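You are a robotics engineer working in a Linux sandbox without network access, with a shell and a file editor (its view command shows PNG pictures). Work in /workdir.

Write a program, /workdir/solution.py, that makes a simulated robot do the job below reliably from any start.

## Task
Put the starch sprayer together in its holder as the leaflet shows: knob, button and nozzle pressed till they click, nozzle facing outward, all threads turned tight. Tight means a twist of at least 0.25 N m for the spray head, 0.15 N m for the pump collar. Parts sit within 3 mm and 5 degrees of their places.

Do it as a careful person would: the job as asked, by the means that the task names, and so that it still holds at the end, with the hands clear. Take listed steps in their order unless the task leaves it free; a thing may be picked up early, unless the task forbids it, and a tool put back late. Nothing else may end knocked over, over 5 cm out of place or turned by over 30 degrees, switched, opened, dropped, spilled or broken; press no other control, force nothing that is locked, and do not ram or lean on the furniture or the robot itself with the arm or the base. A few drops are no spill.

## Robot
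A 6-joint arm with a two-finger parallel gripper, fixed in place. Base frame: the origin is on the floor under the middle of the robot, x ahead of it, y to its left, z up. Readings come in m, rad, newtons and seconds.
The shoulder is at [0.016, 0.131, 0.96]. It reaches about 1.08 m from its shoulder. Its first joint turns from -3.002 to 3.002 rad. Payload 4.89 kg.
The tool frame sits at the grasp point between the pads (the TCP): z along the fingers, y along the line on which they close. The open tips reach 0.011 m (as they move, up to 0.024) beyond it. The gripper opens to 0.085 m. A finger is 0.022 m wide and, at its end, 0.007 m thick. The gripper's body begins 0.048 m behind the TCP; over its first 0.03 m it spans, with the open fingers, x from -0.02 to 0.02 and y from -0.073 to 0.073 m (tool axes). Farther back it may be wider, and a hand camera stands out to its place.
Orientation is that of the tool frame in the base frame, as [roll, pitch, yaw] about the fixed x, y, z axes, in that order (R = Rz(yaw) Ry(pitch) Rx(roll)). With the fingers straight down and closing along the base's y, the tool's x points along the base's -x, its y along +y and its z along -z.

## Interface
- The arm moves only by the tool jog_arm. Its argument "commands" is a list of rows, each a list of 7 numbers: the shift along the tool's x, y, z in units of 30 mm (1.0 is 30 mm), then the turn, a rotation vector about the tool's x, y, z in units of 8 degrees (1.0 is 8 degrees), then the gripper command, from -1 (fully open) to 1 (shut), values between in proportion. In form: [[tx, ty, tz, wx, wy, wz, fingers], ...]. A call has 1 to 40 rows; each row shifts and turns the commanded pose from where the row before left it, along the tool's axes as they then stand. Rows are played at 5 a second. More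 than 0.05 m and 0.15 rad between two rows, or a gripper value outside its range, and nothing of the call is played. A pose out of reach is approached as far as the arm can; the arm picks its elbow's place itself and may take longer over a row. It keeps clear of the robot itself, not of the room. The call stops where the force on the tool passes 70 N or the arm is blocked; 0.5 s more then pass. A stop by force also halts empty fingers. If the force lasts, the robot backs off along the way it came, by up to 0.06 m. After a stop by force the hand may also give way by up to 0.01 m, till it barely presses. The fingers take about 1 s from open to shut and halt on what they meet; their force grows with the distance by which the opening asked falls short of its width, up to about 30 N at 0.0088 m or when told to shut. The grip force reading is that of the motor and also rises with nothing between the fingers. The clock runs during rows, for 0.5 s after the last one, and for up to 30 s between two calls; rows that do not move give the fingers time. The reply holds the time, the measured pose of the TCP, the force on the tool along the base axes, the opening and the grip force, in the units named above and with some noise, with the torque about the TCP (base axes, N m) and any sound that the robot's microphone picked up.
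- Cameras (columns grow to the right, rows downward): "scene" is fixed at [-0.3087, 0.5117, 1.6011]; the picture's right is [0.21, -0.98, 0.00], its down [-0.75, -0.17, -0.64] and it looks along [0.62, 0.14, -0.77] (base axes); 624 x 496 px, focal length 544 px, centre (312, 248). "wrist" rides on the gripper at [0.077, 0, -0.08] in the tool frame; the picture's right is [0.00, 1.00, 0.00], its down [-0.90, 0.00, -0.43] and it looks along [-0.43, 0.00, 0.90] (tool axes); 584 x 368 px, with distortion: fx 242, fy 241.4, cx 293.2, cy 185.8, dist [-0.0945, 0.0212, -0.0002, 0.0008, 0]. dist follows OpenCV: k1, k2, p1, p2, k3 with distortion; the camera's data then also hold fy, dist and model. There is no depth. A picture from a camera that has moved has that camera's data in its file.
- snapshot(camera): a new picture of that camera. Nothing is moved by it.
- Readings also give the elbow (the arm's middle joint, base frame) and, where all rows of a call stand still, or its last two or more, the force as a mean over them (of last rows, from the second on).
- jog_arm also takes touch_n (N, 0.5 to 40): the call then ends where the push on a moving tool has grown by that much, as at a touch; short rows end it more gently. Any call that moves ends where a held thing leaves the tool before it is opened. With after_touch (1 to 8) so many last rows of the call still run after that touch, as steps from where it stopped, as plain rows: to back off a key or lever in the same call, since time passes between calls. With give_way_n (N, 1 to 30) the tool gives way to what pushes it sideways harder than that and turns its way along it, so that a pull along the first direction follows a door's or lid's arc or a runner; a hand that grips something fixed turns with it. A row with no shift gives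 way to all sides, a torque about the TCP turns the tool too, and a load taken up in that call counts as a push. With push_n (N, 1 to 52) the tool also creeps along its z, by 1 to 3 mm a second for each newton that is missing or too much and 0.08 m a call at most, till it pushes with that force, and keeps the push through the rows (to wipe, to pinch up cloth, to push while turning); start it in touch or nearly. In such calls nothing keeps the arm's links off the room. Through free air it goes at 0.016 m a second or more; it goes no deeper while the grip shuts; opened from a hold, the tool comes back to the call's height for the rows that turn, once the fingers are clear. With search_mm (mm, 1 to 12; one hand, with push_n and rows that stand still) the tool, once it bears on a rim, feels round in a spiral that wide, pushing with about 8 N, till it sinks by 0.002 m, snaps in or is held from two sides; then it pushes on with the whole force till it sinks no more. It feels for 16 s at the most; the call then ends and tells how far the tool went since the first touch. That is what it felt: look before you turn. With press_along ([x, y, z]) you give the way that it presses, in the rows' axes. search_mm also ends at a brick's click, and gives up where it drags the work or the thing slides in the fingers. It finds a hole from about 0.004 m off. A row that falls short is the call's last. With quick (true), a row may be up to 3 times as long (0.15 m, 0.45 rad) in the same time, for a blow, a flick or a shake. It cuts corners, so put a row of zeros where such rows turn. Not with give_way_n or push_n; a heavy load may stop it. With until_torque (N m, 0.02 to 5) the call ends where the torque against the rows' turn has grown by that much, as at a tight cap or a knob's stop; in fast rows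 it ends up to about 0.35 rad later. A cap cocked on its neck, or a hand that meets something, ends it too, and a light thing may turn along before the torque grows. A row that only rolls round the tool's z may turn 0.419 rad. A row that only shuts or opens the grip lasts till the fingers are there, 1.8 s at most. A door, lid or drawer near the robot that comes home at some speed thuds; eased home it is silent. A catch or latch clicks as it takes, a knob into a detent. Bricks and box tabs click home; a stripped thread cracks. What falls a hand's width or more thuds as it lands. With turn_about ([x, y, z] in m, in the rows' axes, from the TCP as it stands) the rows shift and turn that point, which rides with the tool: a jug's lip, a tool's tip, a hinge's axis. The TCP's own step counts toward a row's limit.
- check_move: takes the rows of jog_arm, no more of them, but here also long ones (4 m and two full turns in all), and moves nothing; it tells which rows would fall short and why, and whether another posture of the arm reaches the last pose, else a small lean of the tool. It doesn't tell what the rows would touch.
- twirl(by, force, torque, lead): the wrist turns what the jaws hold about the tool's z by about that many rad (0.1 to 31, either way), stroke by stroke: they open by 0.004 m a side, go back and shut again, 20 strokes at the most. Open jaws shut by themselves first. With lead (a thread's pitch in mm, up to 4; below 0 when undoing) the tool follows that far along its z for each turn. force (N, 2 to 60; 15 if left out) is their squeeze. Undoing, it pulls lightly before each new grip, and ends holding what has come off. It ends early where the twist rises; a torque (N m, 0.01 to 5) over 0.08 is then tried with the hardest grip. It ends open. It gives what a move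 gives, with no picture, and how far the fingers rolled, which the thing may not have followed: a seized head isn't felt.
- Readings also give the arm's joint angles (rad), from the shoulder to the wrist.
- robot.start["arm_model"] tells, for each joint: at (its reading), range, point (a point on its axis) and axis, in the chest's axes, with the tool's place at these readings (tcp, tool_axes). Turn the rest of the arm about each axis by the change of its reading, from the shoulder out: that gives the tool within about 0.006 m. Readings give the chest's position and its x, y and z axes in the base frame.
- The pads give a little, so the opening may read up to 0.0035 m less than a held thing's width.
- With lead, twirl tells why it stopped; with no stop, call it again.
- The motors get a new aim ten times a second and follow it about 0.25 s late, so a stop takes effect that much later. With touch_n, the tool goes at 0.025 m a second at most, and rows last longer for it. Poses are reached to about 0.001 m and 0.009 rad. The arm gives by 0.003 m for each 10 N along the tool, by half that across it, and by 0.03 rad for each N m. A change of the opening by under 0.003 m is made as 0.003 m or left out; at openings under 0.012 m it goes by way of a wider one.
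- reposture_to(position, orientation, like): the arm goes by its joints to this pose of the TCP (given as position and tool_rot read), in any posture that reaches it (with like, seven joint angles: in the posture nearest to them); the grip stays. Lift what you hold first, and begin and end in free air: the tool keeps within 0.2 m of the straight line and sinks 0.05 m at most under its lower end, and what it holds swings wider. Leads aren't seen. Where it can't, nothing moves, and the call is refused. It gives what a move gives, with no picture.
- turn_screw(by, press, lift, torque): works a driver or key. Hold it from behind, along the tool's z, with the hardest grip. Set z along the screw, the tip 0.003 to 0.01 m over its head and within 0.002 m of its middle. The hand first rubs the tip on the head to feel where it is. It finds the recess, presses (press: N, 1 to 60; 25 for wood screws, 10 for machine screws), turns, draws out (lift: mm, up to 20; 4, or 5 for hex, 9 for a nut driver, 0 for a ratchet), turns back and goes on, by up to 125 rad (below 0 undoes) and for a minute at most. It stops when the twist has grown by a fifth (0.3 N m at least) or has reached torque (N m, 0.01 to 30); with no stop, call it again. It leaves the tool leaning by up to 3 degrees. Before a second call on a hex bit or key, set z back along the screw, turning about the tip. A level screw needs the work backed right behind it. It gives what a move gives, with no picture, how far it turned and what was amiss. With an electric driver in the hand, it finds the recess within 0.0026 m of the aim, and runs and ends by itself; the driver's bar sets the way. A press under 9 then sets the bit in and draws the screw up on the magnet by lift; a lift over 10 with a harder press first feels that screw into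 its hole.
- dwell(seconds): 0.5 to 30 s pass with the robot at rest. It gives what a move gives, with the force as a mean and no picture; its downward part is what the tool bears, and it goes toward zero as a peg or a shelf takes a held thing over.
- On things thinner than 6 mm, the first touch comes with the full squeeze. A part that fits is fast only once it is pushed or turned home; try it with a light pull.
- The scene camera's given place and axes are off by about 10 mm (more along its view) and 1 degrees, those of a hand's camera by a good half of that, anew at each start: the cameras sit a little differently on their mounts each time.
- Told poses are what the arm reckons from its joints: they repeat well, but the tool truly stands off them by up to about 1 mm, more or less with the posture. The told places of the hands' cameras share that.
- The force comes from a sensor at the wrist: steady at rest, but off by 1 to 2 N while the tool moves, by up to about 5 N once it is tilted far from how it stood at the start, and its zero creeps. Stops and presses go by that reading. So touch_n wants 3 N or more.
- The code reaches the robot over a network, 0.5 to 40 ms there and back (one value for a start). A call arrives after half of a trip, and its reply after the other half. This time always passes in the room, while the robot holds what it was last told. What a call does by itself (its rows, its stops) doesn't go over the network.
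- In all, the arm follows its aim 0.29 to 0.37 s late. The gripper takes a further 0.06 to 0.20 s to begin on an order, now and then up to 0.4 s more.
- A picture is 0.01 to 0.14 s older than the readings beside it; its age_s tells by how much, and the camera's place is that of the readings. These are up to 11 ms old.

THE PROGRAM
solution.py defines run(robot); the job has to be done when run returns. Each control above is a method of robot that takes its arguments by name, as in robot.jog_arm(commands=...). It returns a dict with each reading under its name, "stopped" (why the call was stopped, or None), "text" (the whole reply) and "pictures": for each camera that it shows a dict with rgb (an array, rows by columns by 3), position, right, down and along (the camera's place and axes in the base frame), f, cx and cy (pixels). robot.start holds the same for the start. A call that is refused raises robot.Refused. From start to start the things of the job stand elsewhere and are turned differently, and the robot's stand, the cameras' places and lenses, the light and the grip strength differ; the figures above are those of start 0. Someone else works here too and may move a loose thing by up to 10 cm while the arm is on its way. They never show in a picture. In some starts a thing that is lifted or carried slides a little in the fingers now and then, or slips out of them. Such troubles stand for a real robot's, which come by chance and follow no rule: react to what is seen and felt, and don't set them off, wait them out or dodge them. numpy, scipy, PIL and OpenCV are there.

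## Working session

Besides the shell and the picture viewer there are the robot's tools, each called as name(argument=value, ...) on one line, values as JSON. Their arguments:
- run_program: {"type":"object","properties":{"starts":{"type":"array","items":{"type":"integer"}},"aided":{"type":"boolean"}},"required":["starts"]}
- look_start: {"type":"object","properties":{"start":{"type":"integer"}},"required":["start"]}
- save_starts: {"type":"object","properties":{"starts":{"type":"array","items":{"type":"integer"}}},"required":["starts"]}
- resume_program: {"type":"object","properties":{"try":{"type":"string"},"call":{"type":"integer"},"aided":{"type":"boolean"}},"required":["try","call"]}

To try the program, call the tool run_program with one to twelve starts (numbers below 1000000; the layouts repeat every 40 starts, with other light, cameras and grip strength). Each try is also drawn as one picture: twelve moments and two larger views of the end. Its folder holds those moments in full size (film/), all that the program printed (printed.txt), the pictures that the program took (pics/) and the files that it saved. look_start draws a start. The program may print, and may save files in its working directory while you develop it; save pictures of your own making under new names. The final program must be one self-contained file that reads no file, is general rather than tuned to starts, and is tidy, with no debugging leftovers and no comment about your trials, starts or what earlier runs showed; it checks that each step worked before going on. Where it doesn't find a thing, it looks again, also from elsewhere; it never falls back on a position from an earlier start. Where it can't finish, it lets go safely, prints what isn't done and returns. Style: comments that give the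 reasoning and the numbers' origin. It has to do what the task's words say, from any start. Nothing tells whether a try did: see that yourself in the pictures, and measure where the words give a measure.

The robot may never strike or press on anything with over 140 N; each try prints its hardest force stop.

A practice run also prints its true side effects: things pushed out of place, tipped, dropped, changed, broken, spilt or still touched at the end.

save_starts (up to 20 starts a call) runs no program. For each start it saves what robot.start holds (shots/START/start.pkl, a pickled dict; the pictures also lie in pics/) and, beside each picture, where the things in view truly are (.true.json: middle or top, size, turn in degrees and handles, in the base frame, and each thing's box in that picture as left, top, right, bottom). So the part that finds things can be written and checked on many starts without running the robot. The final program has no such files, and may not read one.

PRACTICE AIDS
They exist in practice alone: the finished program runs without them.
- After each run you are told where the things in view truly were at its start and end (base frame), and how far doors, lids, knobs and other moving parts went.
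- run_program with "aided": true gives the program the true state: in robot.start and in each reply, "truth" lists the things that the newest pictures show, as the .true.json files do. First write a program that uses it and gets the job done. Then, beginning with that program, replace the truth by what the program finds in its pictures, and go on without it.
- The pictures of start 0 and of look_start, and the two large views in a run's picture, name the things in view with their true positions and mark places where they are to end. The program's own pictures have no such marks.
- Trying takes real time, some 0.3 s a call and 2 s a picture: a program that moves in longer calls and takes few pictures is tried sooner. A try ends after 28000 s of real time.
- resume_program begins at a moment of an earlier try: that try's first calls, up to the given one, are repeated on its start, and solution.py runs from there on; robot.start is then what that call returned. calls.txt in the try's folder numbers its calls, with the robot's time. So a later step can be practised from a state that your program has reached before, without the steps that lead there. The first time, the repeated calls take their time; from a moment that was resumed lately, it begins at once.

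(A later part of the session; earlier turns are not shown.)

View /workdir/tmp/a.png

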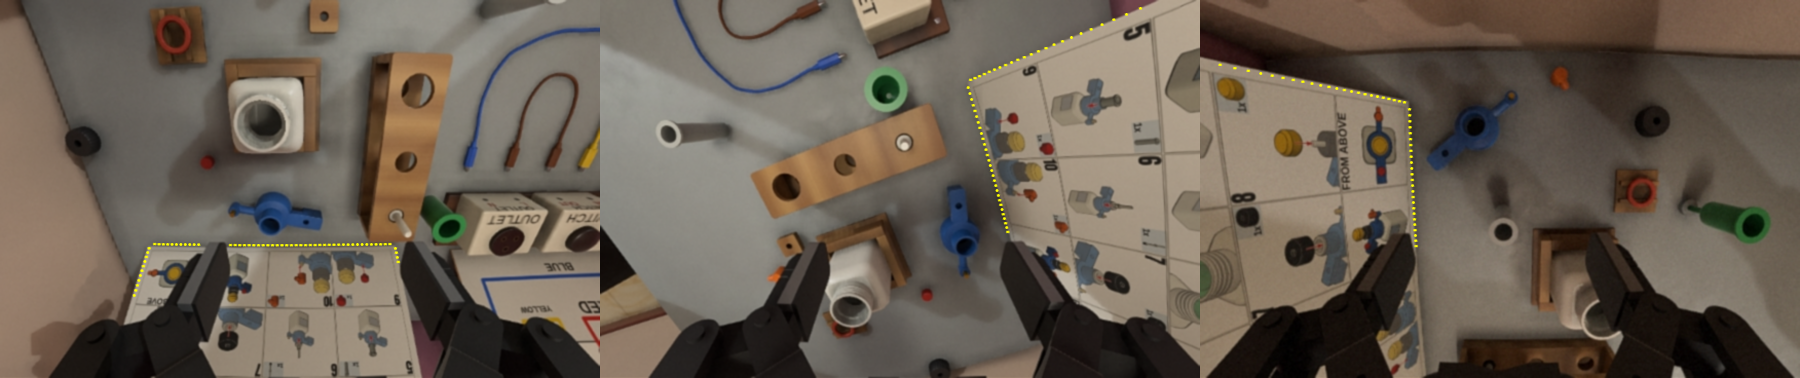

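```bash
cd /workdir; ls; ls src dev; cat build.sh; wc -l src/*.py; cat src/10_geometry.py
```

```text
__pycache__
build.sh
dev
pics
runs
shots
solution.py
src
start0
tmp
dev:
ba0.py
base.py
crop.py
e1.py
e10.py
e11.py
e2.py
e3.py
e4.py
e5.py
e6.py
e7.py
e8.py
e9.py
meas.py
off.py
sheet.py
spy.py
x1.py
x2.py

src:
10_geometry.py
20_models.py
30_arm.py
40_vision.py
#!/bin/bash
# build.sh [extra dev files]: solution.py = the sources, then any dev files
cd /workdir; cat src/*.py "$@" > solution.py; python -m py_compile solution.py && wc -l solution.py
  223 src/10_geometry.py
   46 src/20_models.py
  140 src/30_arm.py
  209 src/40_vision.py
  618 total
import cv2
import numpy as np
from scipy.optimize import least_squares
from scipy.spatial.transform import Rotation

DEG = np.pi / 180
UP = np.array([0.0, 0.0, 1.0])
HERE = np.eye(4)


class Trouble(Exception):
    """A step did not work; the text says what was seen or felt."""


# ---------------------------------------------------------------- poses

def pose(at=(0, 0, 0), turn=(0, 0, 0)):
    """4 x 4 pose from a place and a rotation vector; stacks of either give a stack of poses."""
    at, turn = np.broadcast_arrays(np.asarray(at, float), np.asarray(turn, float))
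    T = np.zeros(at.shape[:-1] + (4, 4))
    T[..., :3, :3] = Rotation.from_rotvec(turn.reshape(-1, 3).copy()).as_matrix().reshape(at.shape + (3,))
    T[..., :3, 3], T[..., 3, 3] = at, 1
    return T


def about(axis, angle):
    """Turn (or stack of turns) about the x, y or z axis."""
    return pose(turn=np.multiply.outer(angle, np.eye(3)["xyz".index(axis)]))


def along(axis, length):
    """Shift (or stack of shifts) along the x, y or z axis."""
    return pose(np.multiply.outer(length, np.eye(3)["xyz".index(axis)]))


def inverse(T):
    out = np.zeros_like(T)
    out[..., :3, :3] = T[..., :3, :3].swapaxes(-1, -2)
    out[..., :3, 3] = -np.einsum("...ji,...j->...i", T[..., :3, :3], T[..., :3, 3])
    out[..., 3, 3] = 1
    return out


def carry(T, points):
    """Points (n x 3) moved by a pose, or by each pose of a stack."""
    return points @ T[..., :3, :3].swapaxes(-1, -2) + T[..., None, :3, 3]


def dot(a, b):
    return np.einsum("...i,...i->...", a, b)


def length(v):
    return np.sqrt(dot(v, v))


def unit(v):
    return v / (length(v)[..., None] + 1e-12)


def wrap(angle):
    return (angle + np.pi) % (2 * np.pi) - np.pi


def heading(T):
    return np.arctan2(T[..., 1, 0], T[..., 0, 0])


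def lean(T):
    """Angle between a pose's z axis and straight up."""
    return np.arccos(np.clip(T[..., 2, 2], -1, 1))


def grid(*axes):
    """Every combination of the given values, one flat array for each."""
    return [a.ravel() for a in np.meshgrid(*axes, indexing="ij")]


DOWN = about("x", np.pi)  # fingers straight down, hand camera on the +x side


# ---------------------------------------------------------------- solids

class Solid:
    """Something with bounds in its own axes and a pose within the shape that it belongs to."""

    def __init__(self, low, high, at=HERE):
        self.low, self.high, self.at, self.back = np.array(low, float), np.array(high, float), at, inverse(at)
        self.middle = (self.low + self.high) / 2

    def span(self, points, eye, inset):
        """Where the sight lines from points to the eye enter and leave the bounds, as fractions of the way."""
        way = eye - points + 1e-9
        a, b = (self.low + inset - points) / way, (self.high - inset - points) / way
        return np.minimum(a, b).max(-1).clip(min=0), np.maximum(a, b).min(-1).clip(max=1)


class Box(Solid):
    def distance(self, points):
        out = np.abs(points - self.middle) - (self.high - self.low) / 2
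        return length(out.clip(min=0)) + out.max(-1).clip(max=0)

    def hides(self, points, eye):
        enter, leave = self.span(points, eye, 0.4)
        return enter < leave

    def edges(self, eye, step):
        """Points on the twelve edges and the edges' directions. The corners, often rounded, are left out."""
        points, ways = [], []
        for axis, size in enumerate(self.high - self.low):
            count = int(size / step)
            values = [[lo, hi] for lo, hi in zip(self.low, self.high)]
            values[axis] = self.low[axis] + (np.arange(count) + 1) * size / (count + 1)
            points.append(np.column_stack(grid(*values)))
            ways.append(np.tile(np.eye(3)[axis], (4 * count, 1)))
        return [np.broadcast_to(a, eye.shape[:-1] + a.shape) for a in (np.vstack(points), np.vstack(ways))]


class Lathe(Solid):
    """A body turned about z. Its profile lists (radius, height), going up the outside and down the inside."""
    CELL, RIM = 0.2, 20  # the distance table's cell and how far it reaches beyond the body

    def __init__(self, profile, at=HERE):
        self.profile = np.array(profile, float)
        faces = unit(np.roll(self.profile, -1, 0) - self.profile)[:, ::-1] * (1, -1)  # outward normals
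        self.circles = [c for c in zip(self.profile, np.roll(faces, 1, 0), faces) if c[0][0] > 0]
        self.walls = [(a, b) for a, b in zip(self.profile, self.profile[1:]) if b[1] > a[1] and a[0] + b[0] > 0]
        radius, (bottom, top) = self.profile[:, 0].max(), np.sort(self.profile[:, 1])[[0, -1]]
        super().__init__((-radius, -radius, bottom), (radius, radius, top), at)
        self.corner = np.array([0, bottom - self.RIM])
        self.size = np.array([radius + self.RIM, top - bottom + 2 * self.RIM])
        body = np.zeros(np.int32(self.size[::-1] / self.CELL) + 2, np.uint8)
        cv2.fillPoly(body, [np.int32(np.round((self.profile - self.corner) / self.CELL))], 1)
        outside, inside = (cv2.distanceTransform(a, cv2.DIST_L2, 5) for a in (1 - body, body))
        self.table = (outside - (inside - 1).clip(min=0)) * self.CELL

    def distance(self, points):
        spot = np.stack([np.hypot(points[..., 0], points[..., 1]), points[..., 2]], -1) - self.corner
        near = spot.clip(0, self.size)
        cell = np.int32(near / self.CELL + 0.5)
        return self.table[cell[..., 1], cell[..., 0]] + length(spot - near)

    def hides(self, points, eye):
        enter, leave = self.span(points, eye, 0)
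        hit = enter < leave
        steps = np.linspace(enter[hit], leave[hit], 48, axis=1)[..., None]
        hit[hit] = self.distance(points[hit, None] + steps * (eye - points)[hit, None]).min(1) < -0.3
        return hit

    def edges(self, eye, step):
        """Points and directions on its circles and on the lines where the eye grazes its walls.
        Where no edge shows to that eye, the direction is zero."""
        points, ways = [], []
        bearing, away = np.arctan2(eye[..., 1:2], eye[..., :1]), np.hypot(eye[..., :1], eye[..., 1:2]) + 1e-6
        for (radius, height), before, after in self.circles:
            a = np.linspace(0, 2 * np.pi, max(6, int(2 * np.pi * radius / step)), endpoint=False)
            one, other = (n[0] * (away * np.cos(a - bearing) - radius) + n[1] * (eye[..., 2:] - height) > 0
                          for n in (before, after))
            shows = one | other if before @ after < np.cos(55 * DEG) else one ^ other  # a chamfer only in outline
            points.append(np.column_stack([radius * np.cos(a), radius * np.sin(a), a * 0 + height]))
            ways.append(np.column_stack([-np.sin(a), np.cos(a), a * 0]) * shows[..., None])
        for (r0, z0), (r1, z1) in self.walls:
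            count = int(np.hypot(r1 - r0, z1 - z0) / step + 0.7)
            share = np.repeat((np.arange(count) + 0.5) / max(count, 1), 2)
            radius, height, slope = r0 + share * (r1 - r0), z0 + share * (z1 - z0), (r1 - r0) / (z1 - z0)
            graze = (radius + slope * (eye[..., 2:] - height)) / away
            a = bearing + np.tile([1, -1], count) * np.arccos(graze.clip(-1, 1))
            points.append(np.stack([radius * np.cos(a), radius * np.sin(a), a * 0 + height], -1))
            ways.append(np.stack([slope * np.cos(a), slope * np.sin(a), a * 0 + 1], -1) * (abs(graze) < 1)[..., None])
        return [np.concatenate([np.broadcast_to(a, eye.shape[:-1] + a.shape[-2:]) for a in arrays], -2)
                for arrays in (points, ways)]


class Bore(Lathe):
    """A hole in a board: it shows a circle but takes nothing away."""

    def __init__(self, x, y, z, diameter):
        super().__init__([(0, 0), (diameter / 2, 0)], pose((x, y, z)))


class Shape(Solid):
    """Solids that move as one."""

    def __init__(self, *solids):
        self.solids = solids
        corners = np.vstack([carry(s.at, np.column_stack(grid(*zip(s.low, s.high)))) for s in solids])
        super().__init__(corners.min(0), corners.max(0))

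    def distance(self, points):
        """Signed distance of points in the shape's own axes."""
        return np.min([s.distance(carry(s.back, points)) for s in self.solids], 0)

    def hides(self, T, points, eye):
        """Which of the points the shape, standing at T, hides from the eye (or each from its own eye)."""
        points, eye = carry(inverse(T), points), carry(inverse(T), np.atleast_2d(eye))
        hidden = np.zeros(len(points), bool)
        if np.any(np.less(*self.span(points, eye, 0))):
            for solid in self.solids:
                hidden |= solid.hides(carry(solid.back, points), carry(solid.back, eye))
        return hidden

    def edges(self, T, eye, step):
        """Edge points and directions of the shape at T (or at each pose of a stack), hidden ones included."""
        points, ways = [], []
        for solid in self.solids:
            at = T @ solid.at
            p, w = solid.edges(carry(inverse(at), eye[None])[..., 0, :], step)
            points.append(carry(at, p))
            ways.append(w @ at[..., :3, :3].swapaxes(-1, -2))
        return np.concatenate(points, -2), np.concatenate(ways, -2)


def clearance(points, radii, things, beyond=30.0):
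    """Least gap between each set of balls (... x n x 3) and the (shape, pose) things, capped at `beyond`."""
    flat = points.reshape(-1, 3)
    radii = np.broadcast_to(radii, points.shape[:-1]).ravel()
    gap = np.full(len(flat), beyond)
    for shape, T in things:
        own = carry(inverse(T), flat)
        near = (np.abs(own - shape.middle) - (shape.high - shape.low) / 2).max(1) - radii < gap
        if near.any():
            gap[near] = np.minimum(gap[near], shape.distance(own[near]) - radii[near])
    return gap.reshape(points.shape[:-1]).min(-1)
```

```bash
cd /workdir; cat src/20_models.py; cat src/30_arm.py
```

```text
# ---------------------------------------------------------------- what stands on the bench

FIXTURE = Shape(
    Box((-58, -58, 0), (58, 58, 6)), Box((-51, -51, 0), (51, 51, 31.5)),
    Box((-180, -60, 67.4), (-120, 160, 75)), Box((-180, -60, 0), (-120, 160, 20)),
    Box((-180, -60, 0), (-120, -52, 68)), Box((-180, 152, 0), (-120, 160, 68)),
    Box((80, -115, 0), (140, -55, 4)), Box((96, -111, 0), (102, -59, 13)), Box((118, -111, 0), (124, -59, 13)),
    Box((-76, -116, 0), (-44, -84, 11.7)))
LANDMARKS = Shape(
    Box((-51, -51, 31.5), (51, 51, 31.5)), Box((-179.8, -59.9, 67.4), (-120, 159.6, 75)),
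    Bore(-150, 120, 75, 16), Bore(-150, 50, 75, 24), Bore(-150, -25, 75, 33.2),
    Box((-76, -116, 11.7), (-44, -84, 11.7)))
BOTTLE = Shape(Box((-35, -35, 6), (35, 35, 88)),
               Lathe([(17, 80), (40, 80), (24, 100), (24, 121), (20.7, 121), (20.7, 112), (17, 112)]))
NECK = Shape(Lathe([(17, 100), (23.9, 100), (23.9, 121), (20.4, 121), (20.4, 112), (17, 112)]))
LEAFLET = Shape(Box((-210, 0, 0), (210, 306, 0), about("x", 60 * DEG)))
ROOM = Shape(Box((-1500, -410, -40), (300, 500, 0)), Box((297, -1500, -700), (400, 600, 1500)),
             Box((-1500, 400, 0), (300, 500, 1500)), Box((-900, 120, 0), (-255, 225, 58)),
             Box((-900, 0, -30), (-240, 400, 0), pose((0, 228, 0), (60 * DEG, 0, 0))))


class Part(Shape):
    def __init__(self, name, *solids):
        super().__init__(*solids)
        self.name = name
        points = np.column_stack(grid(*(np.arange(lo + 0.7, hi, 1.3) for lo, hi in zip(self.low, self.high))))
        points = points[self.distance(points) < -0.7]
        self.flesh = points[np.random.default_rng(0).choice(len(points), 40)]


SIDEWAYS = about("y", 90 * DEG)  # lays a turned body along x
TUBE = Part("dip tube", Lathe([(0, 0), (11.8, 0), (11.8, 10), (3.7, 10), (3.7, 41.3), (15.6, 46.8), (15.6, 100.6), (20, 100.6), (20, 103), (12.6, 103), (12.6, 50), (0, 50)]))
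RING = Part("sealing ring", Lathe([(14.8, 0), (18.5, 0), (20, 1.5), (20, 4.5), (18.5, 6), (14.8, 6), (13.4, 4.5), (13.4, 1.5)]))
HEAD = Part("spray head", Lathe([(24.5, 0), (27.8, 0), (27.8, 21.3), (15.9, 30.2), (15.9, 50), (12.9, 50), (12.9, 18), (24.5, 18)]),
            Box((-73.4, -10.9, 16), (-24, 10.9, 25.8)), Box((-72, -9, 4), (-40, 9, 16)), Bore(-50, 0, 25.8, 8.2),
            Lathe([(0, 24), (5.6, 24), (5.6, 50), (0, 50)], pose((0, 0, 20.2)) @ SIDEWAYS),
            Lathe([(0, 13.5), (7.7, 13.5), (7.7, 30), (3.6, 30), (3.6, 39.5), (0, 39.5)], pose((55, 0, 0))))
BARREL = Part("pump barrel", Lathe([(0, 0), (10.3, 0), (11.2, 1.2), (11.2, 88), (14.9, 88), (14.9, 91), (9.2, 91), (9.2, 6), (0, 6)]))
PLUNGER = Part("pump plunger", Lathe([(0, 0), (8, 0), (8, 10), (4.4, 10), (4.4, 68), (7.5, 68), (7.5, 70), (4.4, 70), (4.4, 108), (0, 108)]))
COLLAR = Part("pump collar", Lathe([(17, 0), (19.7, 0), (19.7, 18.9), (4.9, 18.9), (4.9, 15), (17, 15)]))
KNOB = Part("pump knob", Lathe([(4.5, 0), (14.6, 0), (18.1, 6.3), (18.1, 14.3), (13.9, 21), (0, 21), (0, 10), (4.5, 10)]))
BUTTON = Part("thumb button", Lathe([(0, 0), (2.5, 0), (3.7, 2), (3.7, 8.1), (8.7, 8.1), (8.7, 17.3), (7.5, 18.7), (0, 18.7)]))
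NOZZLE = Part("spray nozzle", Lathe([(3.6, 0), (9.25, 0), (9.25, 18.4), (8, 21), (0, 21), (0, 10), (3.6, 10)]), Lathe([(0, 7), (5, 7), (5, 15), (2.9, 19.1), (0, 19.1)], pose((0, 0, 15.3)) @ SIDEWAYS))
PARTS = (TUBE, RING, HEAD, BARREL, PLUNGER, COLLAR, KNOB, BUTTON, NOZZLE)


# ---------------------------------------------------------------- the arm

# Link lengths and joint ranges as robot.start["arm_model"] gives them, without its idle third joint.
SHOULDER = np.array([60.0, 0.0, 960.0])
UPPER, FORE, SIDE, WRIST_SIDE, WRIST, REACH = 425, 392, 134, 127, 100, 242
RANGES = np.array([[-2.967, 2.967], [-1.658, 1.955], [0.035, 2.862], [-1.152, 4.765], [0, np.pi], [-3.054, 3.054]])
WIDEST = 85.0


def solve_joints(T):
    """Joint angles for tool poses in the base frame, in the posture that the arm starts in (elbow up, wrist
    outward). Also tells which poses are well within reach, and gives balls that cover the arm's links."""
    x, z = T[..., :3, 0], T[..., :3, 2]
    hub = T[..., :3, 3] - REACH * z
    out = hub - SHOULDER
    across = SIDE / np.hypot(out[..., 0], out[..., 1])
    base = np.arctan2(out[..., 1], out[..., 0]) - np.arcsin(across.clip(max=1))
    ahead = np.stack([np.cos(base), np.sin(base), base * 0], -1)
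    left = np.cross(UP, ahead)
    neck = unit(np.cross(z, left))
    knuckle = hub - WRIST * neck
    wrist = knuckle - WRIST_SIDE * left
    far, high = dot(wrist - SHOULDER, ahead), wrist[..., 2] - SHOULDER[2]
    bend = np.arccos(np.clip((far ** 2 + high ** 2 - UPPER ** 2 - FORE ** 2) / (2 * UPPER * FORE), -1, 1))
    lift = np.arctan2(far, high) - np.arctan2(FORE * np.sin(bend), UPPER + FORE * np.cos(bend))
    pitch = np.arctan2(-neck[..., 2], dot(neck, ahead))
    joints = np.stack([base, lift, bend, lift + bend - pitch, np.arccos(np.clip(dot(z, left), -1, 1)),
                       np.arctan2(dot(np.cross(x, neck), z), -dot(neck, x))], -1)
    spare = np.array([0.1, 0.1, 0.3, 0.1, 0.35, 0.08])  # more where a straight elbow or wrist would lock the arm
    fine = (across < 0.7) & np.all((joints > RANGES[:, 0] + spare) & (joints < RANGES[:, 1] - spare), -1)
    elbow = SHOULDER + UPPER * (np.sin(lift)[..., None] * ahead + np.cos(lift)[..., None] * UP)
    balls = [(wrist - 20 * left, 60), (wrist + 50 * left, 50), (knuckle - 20 * neck, 56), (hub, 52),
             (hub - 25 * z, 50), (hub + 50 * z, 46), (elbow, 72), (elbow + SIDE * left, 72)]
    balls += [(elbow + share * (wrist - elbow), 55) for share in (0.2, 0.4, 0.6, 0.8)]
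    return joints, fine, np.stack([b for b, _ in balls], -2), np.array([r for _, r in balls], float)


def tool_turn(joints):
    """The tool's orientation in the base frame at these joint angles."""
    base, lift, bend, wrist, swing, roll = np.moveaxis(joints, -1, 0)
    return (about("z", base) @ about("y", lift + bend - wrist) @ about("x", np.pi / 2 - swing)
            @ about("y", np.pi) @ about("z", roll))


def tip_reach(opening):
    """How far the fingertips stand beyond the TCP: they swing on 57.5 mm links as the jaws shut."""
    return -33 + np.sqrt(57.5 ** 2 - (opening / 2 - 5.5) ** 2)


def hand_balls(opening):
    """Balls (centres in the tool frame, radii) that cover the gripper and its camera at this opening."""
    pad, tip = opening / 2, tip_reach(opening)
    finger = [(x, pad + y, tip, 0) for x in (-11, 0, 11) for y in (0, 7)]
    finger += [(x, pad + 3.7, tip - z, 3.8) for x in (-7.5, 0, 7.5) for z in (3.8, 10, 17, 25, 33)]
    links = [((pad + 10, tip - 33), (pad + 25.5, tip - 51), (-7.5, 7.5), 6.5, 4),
             ((pad + 25.5, tip - 51), (60, -80), (-6.5, 6.5), 8, 4),
             ((pad + 7.5, tip - 44.5), (13, -77.5), (-14, 0, 14), 6, 4)]
    for start, end, sides, radius, count in links:
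        finger += [(x, y, z, radius) for x in sides for y, z in np.linspace(start, end, count)]
    body = [(0, y, -76, 22) for y in (-24, 0, 24)] + [(0, y, z, 39) for y in (-7, 7) for z in (-108, -135)]
    camera = [(81, 0, -88, 24), (66, 0, -112, 15), (52, 0, -132, 15)]
    balls = np.vstack([finger, np.multiply(finger, (1, -1, 1, 1)), body, camera])
    return balls[:, :3], balls[:, 3]


class Arm:
    """The robot's controls in millimetres and in the bench frame."""

    def __init__(self, robot):
        self.robot = robot
        self.bench = np.eye(4)  # the bench frame's pose in the base frame, once it is found
        self.fingers = -1.0
        self.clicks = 0
        self.note(robot.start)

    def note(self, reply):
        self.reply = reply
        self.told = pose(1000 * np.array(reply["position"]), Rotation.from_euler("xyz", reply["tool_rot"]).as_rotvec())
        self.opening = 1000 * reply["opening"]
        self.force = np.array(reply.get("mean force", reply["wrist_force"])) @ self.bench[:3, :3]
        self.stopped = reply["stopped"] or ""
        self.clicks += "snap" in str(reply.get("heard"))

    @property
    def tool(self):
        return inverse(self.bench) @ self.told

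    def joints(self, T):
        return solve_joints(self.bench @ T)[0]

    def gap(self, T, opening, things, load=None):
        """Clearance of arm, hand and held points (tool frame) at each tool pose; -99 where it is out of reach."""
        _, fine, links, link_radii = solve_joints(self.bench @ T)
        centres, radii = hand_balls(opening)
        if load is not None:
            centres, radii = np.vstack([centres, load]), np.append(radii, np.zeros(len(load)))
        balls = np.concatenate([carry(T[fine], centres), carry(inverse(self.bench), links[fine])], -2)
        gaps = np.full(fine.shape, -99.0)
        gaps[fine] = clearance(balls, np.append(radii, link_radii), things)
        return gaps

    def between(self, a, b, step, turn):
        """Poses on the straight line from a to b. The tool turns as the joints would, which takes the wrist
        the way round that its range allows."""
        start, end = self.joints(a), self.joints(b)
        count = int(max(length(b[:3, 3] - a[:3, 3]) / step, np.abs(end - start)[3:].sum() / turn)) + 1
        share = np.arange(1, count + 1)[:, None] / count
        poses = inverse(self.bench) @ tool_turn(start + share * (end - start))
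        poses[:, :3, 3] = a[:3, 3] + share * (b[:3, 3] - a[:3, 3])
        return poses

    def play(self, poses, **options):
        """Takes the tool through these poses, one row each. True if nothing stopped it."""
        steps = inverse(np.concatenate([self.tool[None], poses[:-1]])) @ poses
        rows = np.column_stack([steps[:, :3, 3] / 30, Rotation.from_matrix(steps[:, :3, :3]).as_rotvec() / (8 * DEG),
                                np.full(len(steps), self.fingers)])
        for first in range(0, len(rows), 40):
            self.note(self.robot.jog_arm(commands=rows[first:first + 40].tolist(), **options))
            if self.stopped:
                return False
        return True

    def line(self, goal, step=40.0, **options):
        return self.play(self.between(self.tool, goal, step, 0.13), **options)

    def shift(self, by, step=40.0, rest=0, **options):
        """Moves without turning; `rest` rows at the end give a steady force reading."""
        count = int(np.ceil(length(np.asarray(by, float)) / step - 1e-6))
        share = np.append(np.arange(1, count + 1) / max(count, 1), np.ones(rest))
        return self.play(pose(np.outer(share, by)) @ self.tool, **options)

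    def jaws(self, opening):
        self.fingers = float(np.clip(1 - 2 * opening / WIDEST, -1, 1))
        self.note(self.robot.jog_arm(commands=[[0.0] * 6 + [self.fingers]]))

    def twirl(self, **options):
        self.note(self.robot.twirl(**options))
        self.fingers = float(np.clip(1 - 2 * self.opening / WIDEST, -1, 1))
```

```bash
cd /workdir; cat src/40_vision.py; cat dev/spy.py; cat dev/off.py; cat dev/x1.py
```

```text
# ---------------------------------------------------------------- pictures

def camera_pose(picture):
    """The camera's told pose in the base frame."""
    axes = np.column_stack([picture["right"], picture["down"], picture["along"]])
    return pose(1000 * np.array(picture["position"]), Rotation.from_matrix(axes).as_rotvec())


def lens(picture):
    """Camera matrix and distortion. The told centre counts from a pixel's corner, OpenCV from its middle."""
    matrix = np.array([[picture["f"], 0, picture["cx"] - 0.5],
                       [0, picture.get("fy", picture["f"]), picture["cy"] - 0.5], [0, 0, 1]])
    return matrix, np.array(picture.get("dist", np.zeros(5)), float)


def calibrate(pictures):
    """How the hand camera truly sits on its mount (it is off by up to 10 mm), as a pose in its told axes.

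    The two sight lines to a feature seen from two places must meet; the mount error is what makes them."""
    sift, matcher = cv2.SIFT_create(contrastThreshold=0.02, enable_precise_upscale=True), cv2.BFMatcher()
    rays, marks = [], []
    for picture in pictures:
        spots, mark = sift.detectAndCompute(cv2.cvtColor(picture["rgb"], cv2.COLOR_RGB2GRAY), None)
        small = [k for k, spot in enumerate(spots) if spot.size < 8]  # big blobs shift with the viewpoint
        flat = cv2.undistortPointsIter(np.float64([[spots[k].pt] for k in small]), *lens(picture), None, None,
                                       (cv2.TERM_CRITERIA_COUNT, 30, 0))[:, 0]
        rays.append(np.column_stack([flat, np.ones(len(flat))]))
        marks.append(mark[small])
    matches = [(i, j, *rays[i][best.queryIdx], *rays[j][best.trainIdx])
               for i in range(len(pictures)) for j in range(i)
               for best, second in matcher.knnMatch(marks[i], marks[j], k=2) if best.distance < 0.75 * second.distance]
    matches = np.array(matches)
    matches = matches[length(matches[:, 2:5] - matches[:, 5:]) > 0.02]  # the fingers stand still in the picture
    told = np.array([camera_pose(picture) for picture in pictures])

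    def misses(error, matches):
        cameras = told @ pose(error[:3], error[3:] * DEG)
        a, b = cameras[np.int32(matches[:, 0])], cameras[np.int32(matches[:, 1])]
        ray_a, ray_b = dot(a[:, :3, :3], matches[:, None, 2:5]), dot(b[:, :3, :3], matches[:, None, 5:])
        line_a, line_b = np.cross(b[:, :3, 3] - a[:, :3, 3], ray_b), np.cross(b[:, :3, 3] - a[:, :3, 3], ray_a)
        slopes = [dot(line, camera[:, :3, k]) for line, camera in ((line_a, a), (line_b, b)) for k in (0, 1)]
        return pictures[0]["f"] * dot(line_b, ray_b) / np.linalg.norm(slopes, axis=0)

    error = np.zeros(6)
    for limit, scale in ((15, 2), (3, 0.5), (1.2, 0.3)):  # pixels; false matches drop out as the fit sharpens
        kept = matches[np.abs(misses(error, matches)) < limit]
        error = least_squares(misses, error, args=(kept,), loss="cauchy", f_scale=scale).x
    return pose(error[:3], error[3:] * DEG), len(kept)


class View:
    """A picture with its camera's pose in the bench frame; for the hand camera also the tool's pose and opening."""

    def __init__(self, picture, camera, tool=None, opening=None, gain=1.0):
        self.camera, self.tool = camera, tool
        self.matrix, self.distortion = lens(picture)
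        self.rgb = cv2.GaussianBlur(np.float32(picture["rgb"]), (0, 0), 0.7) * np.float32(gain)
        self.height, self.width = self.rgb.shape[:2]
        # Edges as a doubled-angle field on a twice finer grid, measured against the local brightness,
        # so that an edge counts as much in a shadow as in the light.
        fine = cv2.resize(self.rgb, None, fx=2, fy=2, interpolation=cv2.INTER_CUBIC)
        level = fine.mean(2, keepdims=True) + 30
        gx, gy = (cv2.Sobel(fine, cv2.CV_32F, k, 1 - k) / (4 * level) for k in (1, 0))
        self.field = np.dstack([dot(gx, gx) - dot(gy, gy), 2 * dot(gx, gy)])
        capped = self.field / (length(self.field)[..., None] + 0.04 ** 2)
        self.soft_field = cv2.GaussianBlur(cv2.resize(capped, (self.width, self.height), interpolation=cv2.INTER_AREA),
                                           (0, 0), 1.2)
        self.open = np.zeros((self.height, self.width), np.uint8)  # where neither border nor fingers are
        self.open[4:-4, 4:-4] = 1
        if tool is not None:
            centres, radii = hand_balls(opening)
            skin = centres[:, None] + (radii[:, None, None] + 1) * np.vstack([np.eye(3), -np.eye(3)])
            for side in (1, -1):
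                finger = skin[(side * centres[:, 1] > 0) & (centres[:, 2] > -70)].reshape(-1, 3)
                cv2.fillConvexPoly(self.open, cv2.convexHull(np.int32(self.project(carry(tool, finger)) + 0.5)), 0)
            self.open[-25:] = 0  # the gripper's body
        self.soft_field *= self.open[..., None]

    @property
    def eye(self):
        return self.camera[:3, 3]

    def project(self, points):
        """Pixels of points; those behind the camera land outside the picture."""
        own = (points - self.eye) @ self.camera[:3, :3]
        depth = np.maximum(own[..., 2], 1e-3)
        x, y = np.clip(own[..., 0] / depth, -9, 9), np.clip(own[..., 1] / depth, -9, 9)
        k1, k2, p1, p2 = self.distortion[:4]
        r2 = x * x + y * y
        bulge = 1 + r2 * (k1 + r2 * k2)
        bent = np.stack([x * bulge + 2 * p1 * x * y + p2 * (r2 + 2 * x * x),
                         y * bulge + 2 * p2 * x * y + p1 * (r2 + 2 * y * y)], -1)
        return bent * np.diag(self.matrix)[:2] + self.matrix[:2, 2]

    def read(self, image, pixels):
        cell = np.int32(pixels.clip(0, (self.width - 1, self.height - 1)) + 0.5)
        return image[cell[..., 1], cell[..., 0]]

    def sees(self, points, things):
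        """Which points lie in the picture with neither the fingers nor one of the things before them."""
        seen = self.read(self.open, self.project(points)) > 0
        for shape, T in things:
            seen[seen] = ~shape.hides(T, points[seen], self.eye)
        return seen

    def normals(self, points, ways):
        """Pixels of edge points and the unit normals of their edges in the picture."""
        pixels = self.project(points)
        run = unit(self.project(points + 0.1 * ways) - pixels)
        return pixels, np.stack([run[..., 1], -run[..., 0]], -1)

    def edge_near(self, pixels, normals, reach):
        """How far along its normal each pixel has an edge of its own direction, and how clear that is (0 to 1)."""
        offsets = np.arange(-np.ceil(2.5 * reach) - 0.5, np.ceil(2.5 * reach) + 1, 0.5)
        spots = np.float32(2 * (pixels[:, None] + offsets[:, None] * normals[:, None]) + 0.5)
        field = cv2.remap(self.field, spots, None, cv2.INTER_LINEAR)
        strength = np.sqrt(dot(field, doubled(normals)[:, None]).clip(min=0))
        before, here, after = strength[:, :-2], strength[:, 1:-1], strength[:, 2:]
        clear = here ** 2 / (here ** 2 + 0.03 ** 2) * ((here > before) & (here >= after))
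        offset = offsets[1:-1] + 0.25 * (after - before) / np.maximum(2 * here - before - after, 1e-9)
        best = np.argmax(clear * here ** 0.3 * np.exp(-0.5 * (offset / reach) ** 2), 1)[:, None]
        clear = np.take_along_axis(clear, best, 1)[:, 0]
        return np.take_along_axis(offset, best, 1)[:, 0] * (clear > 0), clear


def doubled(normals):
    return np.stack([normals[..., 0] ** 2 - normals[..., 1] ** 2, 2 * normals[..., 0] * normals[..., 1]], -1)


def rough_match(shape, poses, view, step):
    """For many poses at once, how well the shape's edges run along the picture's, to about two pixels.
    Clutter and hidden edges average to nothing."""
    pixels, normals = view.normals(*shape.edges(poses, view.eye, step))
    return np.mean(dot(view.read(view.soft_field, pixels), doubled(normals)), -1)


def match_edges(shape, T, view, things, reach):
    """Pairs the shape's visible edge points with the picture's edges. Gives the points, the pixels that each moves
    across its edge for a mm along x, y and z, how far off the picture's edge lies, and how clear that is."""
    points, ways = shape.edges(T, view.eye, np.clip(length(shape.high - shape.low) / 30, 1.5, 5))
    seen = length(ways) > 0
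    seen[seen] = view.sees(points[seen], [(shape, T)] + things)
    points, ways = points[seen], ways[seen]
    if not len(points):
        return points, points, np.zeros(0), np.zeros(0)
    pixels, normals = view.normals(points, ways)
    push = np.column_stack([dot(view.project(points + 0.1 * k) - pixels, normals) / 0.1 for k in np.eye(3)])
    return (points, push, *view.edge_near(pixels, normals, reach))


def pose_slopes(points, push, pivot):
    """Pixels that edge points move for a mm along, and a degree about, each axis of the pivot."""
    push = push @ pivot[:3, :3]
    return np.hstack([push, np.cross(carry(inverse(pivot), points), push) * DEG])


def best_step(rows, reach, slack, so_far):
    """Least squares on (slopes, offsets, clearness) rows that ignores stray edges and keeps the sum of all steps
    within about `slack`."""
    slope, offset, clear = (np.concatenate(column) for column in zip(*rows))
    step, stiffness = np.zeros(len(slack)), 1 / np.square(slack)
    for _ in range(4):
        weight = clear / (1 + ((offset - slope @ step) / (0.6 * reach)) ** 2) ** 2 / (2 * reach ** 2)
        step = np.linalg.solve(slope.T * weight @ slope + np.diag(stiffness),
                               slope.T * weight @ offset - stiffness * so_far)
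    return step


def fit(shape, start, views, things, slack, reaches=(4, 3, 2, 1.5, 1, 1, 0.7), axes=np.eye(4)):
    """The pose near `start` that lays the shape's visible edges on those of the views.

    `slack` says how far it may plausibly stray: mm along and degrees about the three `axes`."""
    T, change, pivot = start, np.zeros(6), axes.copy()
    pivot[:3, 3] = carry(start, shape.middle[None])[0]
    for reach in reaches:
        matches = [match_edges(shape, T, view, things, reach) for view in views]
        rows = [(pose_slopes(points, push, pivot @ pose(change[:3])), offset, clear)
                for points, push, offset, clear in matches]
        change += best_step(rows, reach, slack, change)
        T = pivot @ pose(change[:3], change[3:] * DEG) @ inverse(pivot) @ start
    return T


def edge_support(shape, T, views, things):
    """The share of the shape's visible edges that the views confirm, and how many points that rests on."""
    matches = [match_edges(shape, T, view, things, 0.8) for view in views]
    marks = np.concatenate([clear * np.exp(-0.5 * (offset / 0.8) ** 2) for _, _, offset, clear in matches])
    return marks.sum() / (len(marks) + 10), len(marks)


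def fit_mount(shape, T, views, things, reaches):
    """Fits a known shape and the hand camera's seat on its mount together, and corrects the views.
    Gives the shape's pose and the seat's correction in the camera's axes."""
    seat, change = np.eye(4), np.zeros(12)
    for reach in reaches:
        rows = []
        for view in views:
            points, push, offset, clear = match_edges(shape, T, view, things, reach)
            rows.append((np.hstack([pose_slopes(points, push, T), -pose_slopes(points, push, view.camera)]),
                         offset, clear))
        step = best_step(rows, reach, (20, 20, 5, 1, 1, 5, 6, 6, 6, 1, 1, 1), change)
        change += step
        T, nudge = T @ pose(step[:3], step[3:6] * DEG), pose(step[6:9], step[9:] * DEG)
        seat = seat @ nudge
        for view in views:
            view.camera = view.camera @ nudge
    return T, seat


# ======================= development harness (not part of the final program)
import pickle as _pk, time as _tm
class Spy:
    def __init__(s, robot):
        s._r = robot; s.start = robot.start; s.Refused = robot.Refused; s.last = robot.start; s.n = 0; s.log = []; s.tag = ''; s.calls = []
        s.keep(robot.start, 'start')
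    def keep(s, r, tag):
        for cam, p in r.get('pictures', {}).items():
            s.log.append(dict(n=s.n, cam=cam, tag=tag, pic={k: v for k, v in p.items() if k != 'rgb'}, truth=r.get('truth'),
                              position=s.last['position'], tool_rot=s.last['tool_rot'], opening=s.last['opening']))
    def save(s):
        _pk.dump(s.log, open('log.pkl', 'wb')); _pk.dump(s.calls, open('calls.pkl', 'wb'))
    def __getattr__(s, name):
        f = getattr(s._r, name)
        def call(**kw):
            r = f(**kw); s.n += 1
            if 'position' in r: s.last = r
            s.calls.append((s.n, name, s.tag, {k: (v if k != 'commands' else len(v)) for k, v in kw.items()}, {k: v for k, v in r.items() if k not in ('pictures', 'text')}))
            s.keep(r, s.tag)
            return r
        return call
def true_things(r): return {t['name']: t for t in r.get('truth') or []}
def true_bench(r):
    pl = true_things(r)['pump plunger']; T = pose(np.array(pl['centre']) * 1000, (0, 0, pl['yaw'] * DEG)) @ pose((150, -120, 0)); T[2, 3] = 740
    return T
def true_places(r, bench):
    out = {}
    for part in PARTS:
        t = true_things(r).get(part.name)
        if t and t['tilt'] < 3:
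            T = inverse(bench) @ pose(np.array(t['centre']) * 1000, (0, 0, t['yaw'] * DEG))
            out[part] = T @ pose((dict([(HEAD, 5.5), (NOZZLE, -4.5)]).get(part, 0), 0, -part.middle[2]))
    return out
def standing(x, y, z, head, tilt=0):
    return pose((x, y, z), (0, 0, head * DEG)) @ DOWN @ about("y", -tilt * DEG)
"""offline helpers: load the sources and a run's pictures"""
import glob, pickle, json, time, sys, os
for _f in sorted(glob.glob('/workdir/src/*.py')): exec(compile(open(_f).read(), _f, 'exec'))
exec(open('/workdir/dev/spy.py').read())
sys.path.insert(0, '/workdir/dev'); from sheet import sheet
np.set_printoptions(suppress=True, precision=2, linewidth=170)
I4 = np.eye(4)
def load_log(run):
    L = pickle.load(open(f'{run}/log.pkl', 'rb'))
    files = {c: sorted(glob.glob(f'{run}/pics/*_{c}.png'), key=lambda f: int(os.path.basename(f).split('_')[0])) for c in ('wrist', 'scene')}
    for e in L:
        e['pic']['rgb'] = cv2.imread(files[e['cam']].pop(0))[:, :, ::-1].copy()
        e['told'] = pose(1000 * np.array(e['position']), Rotation.from_euler('xyz', e['tool_rot']).as_rotvec())
    return L
def mk_view(e, bench, mount, gain=1.0):
    if e['cam'] == 'scene': return View(e['pic'], inverse(bench) @ camera_pose(e['pic']))
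    return View(e['pic'], inverse(bench) @ camera_pose(e['pic']) @ mount, inverse(bench) @ e['told'], 1000 * e['opening'], gain)
def vec(T): return np.r_[T[:3, 3], Rotation.from_matrix(T[:3, :3]).as_rotvec() / DEG]
def overlay(view, items, things=(), centre=None, half=None, px=500, label='', step=1.5, col=(0, 255, 255)):
    im = np.uint8(view.rgb.clip(0, 255))[:, :, ::-1].copy()
    if centre is None: s = px / view.width; M = np.array([[s, 0, (s-1)/2], [0, s, (s-1)/2]]); size = (px, int(view.height * s))
    else:
        c = view.project(np.array(centre, float)); hp = half * view.matrix[0, 0] / length(centre - view.eye); s = px / (2 * hp)
        M = np.array([[s, 0, px / 2 - s * c[0]], [0, s, px / 2 - s * c[1]]]); size = (px, px)
    im = cv2.warpAffine(im, M, size, flags=cv2.INTER_CUBIC)
    for shape, T in items:
        P, W = shape.edges(T, view.eye, step); P = P[length(W) > 0]; P = P[view.sees(P, [(shape, T)] + [t for t in things if t[0] is not shape])]
        for q in view.project(P) * s + M[:, 2]: cv2.circle(im, (int(q[0] * 16), int(q[1] * 16)), 10, col, -1, cv2.LINE_AA, 4)
    cv2.putText(im, label, (5, 15), 0, 0.5, (0, 255, 0), 1)
    return im

def dimfit(make, x0, data, reaches=(2, 1.5, 1, 1, 0.7, 0.7), slack=2.0, free=None, step=1.5):
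    """data: list of [T, views, things]; fits the dimensions x and (by `free` slack) each pose"""
    x = np.array(x0, float); ch = np.zeros(len(x) + 6 * len(data))
    for reach in reaches:
        S = make(*x); D = [make(*(x + 1e-3 * np.eye(len(x))[k])) for k in range(len(x))]; rows = []
        for i, (T, views, things) in enumerate(data):
            for v in views:
                P, W = S.edges(T, v.eye, step); seen = v.sees(P, [(S, T)] + things) & (length(W) > 0)
                if not seen.any(): continue
                px, n = v.normals(P[seen], W[seen]); off, clear = v.edge_near(px, n, reach)
                push = np.column_stack([dot(v.project(P[seen] + 0.1 * k) - px, n) / 0.1 for k in np.eye(3)])
                J = np.zeros((len(px), len(ch)))
                for k, d in enumerate(D):
                    Q = d.edges(T, v.eye, step)[0]
                    if Q.shape == P.shape: J[:, k] = dot((Q - P)[seen], push) / 1e-3
                J[:, len(x) + 6 * i:len(x) + 6 * i + 6] = pose_slopes(P[seen], push, T); rows.append((J, off, clear))
        st = best_step(rows, reach, np.r_[np.full(len(x), slack), np.tile(free if free is not None else [1e-3] * 6, len(data))], ch); ch += st; x += st[:len(x)]
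        for i, d in enumerate(data): s6 = st[len(x) + 6 * i:][:6]; d[0] = d[0] @ pose(s6[:3], s6[3:] * DEG)
    return x
def calibrated(run):
    """log, mount, bench for an aided run whose first pictures are the survey"""
    L = load_log(run); f = f'{run}/cal.pkl'
    if not os.path.exists(f):
        W = [e for e in L if e['tag'] == 'survey']; mount, _ = calibrate([e['pic'] for e in W]); b = true_bench(L[0])
        T, seat = fit_mount(LANDMARKS, I4, [mk_view(e, b, mount) for e in W], [(BOTTLE, I4)], (3, 2, 1.5, 1, .7, .7))
        pickle.dump((mount @ seat, b @ pose(T[:3, 3], (0, 0, heading(T)))), open(f, 'wb'))
    return (L, *pickle.load(open(f, 'rb')))
SURVEY = [(0, -170, 250, -90, 0), (-40, 40, 250, -90, 0), (110, 100, 230, 0, -18), (120, -90, 240, -20, -5), (-150, -60, 240, -170, 10), (-110, 110, 250, 160, -10),
          (-50, -30, 165, -150, -25), (0, 30, 175, -90, 25), (10, -40, 170, -60, -25)]
def run(robot):
    robot = Spy(robot); arm = Arm(robot); arm.bench = true_bench(robot.start)
    I = np.eye(4); things = [(FIXTURE, I), (BOTTLE, I), (ROOM, I), (LEAFLET, pose((20, 195, 0)))]
    for v in SURVEY:
        T = standing(*v); g = arm.gap(arm.between(arm.tool, T, 12, 0.07), 85, things); 
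        if g.min() < 5: print('skip', v, g.min(), g[-1]); continue
        arm.line(T); arm.shift((0, 0, 0), rest=1); robot.tag = 'survey'; robot.snapshot(camera='wrist')
        if arm.stopped: print(arm.stopped)
    robot.save()
```

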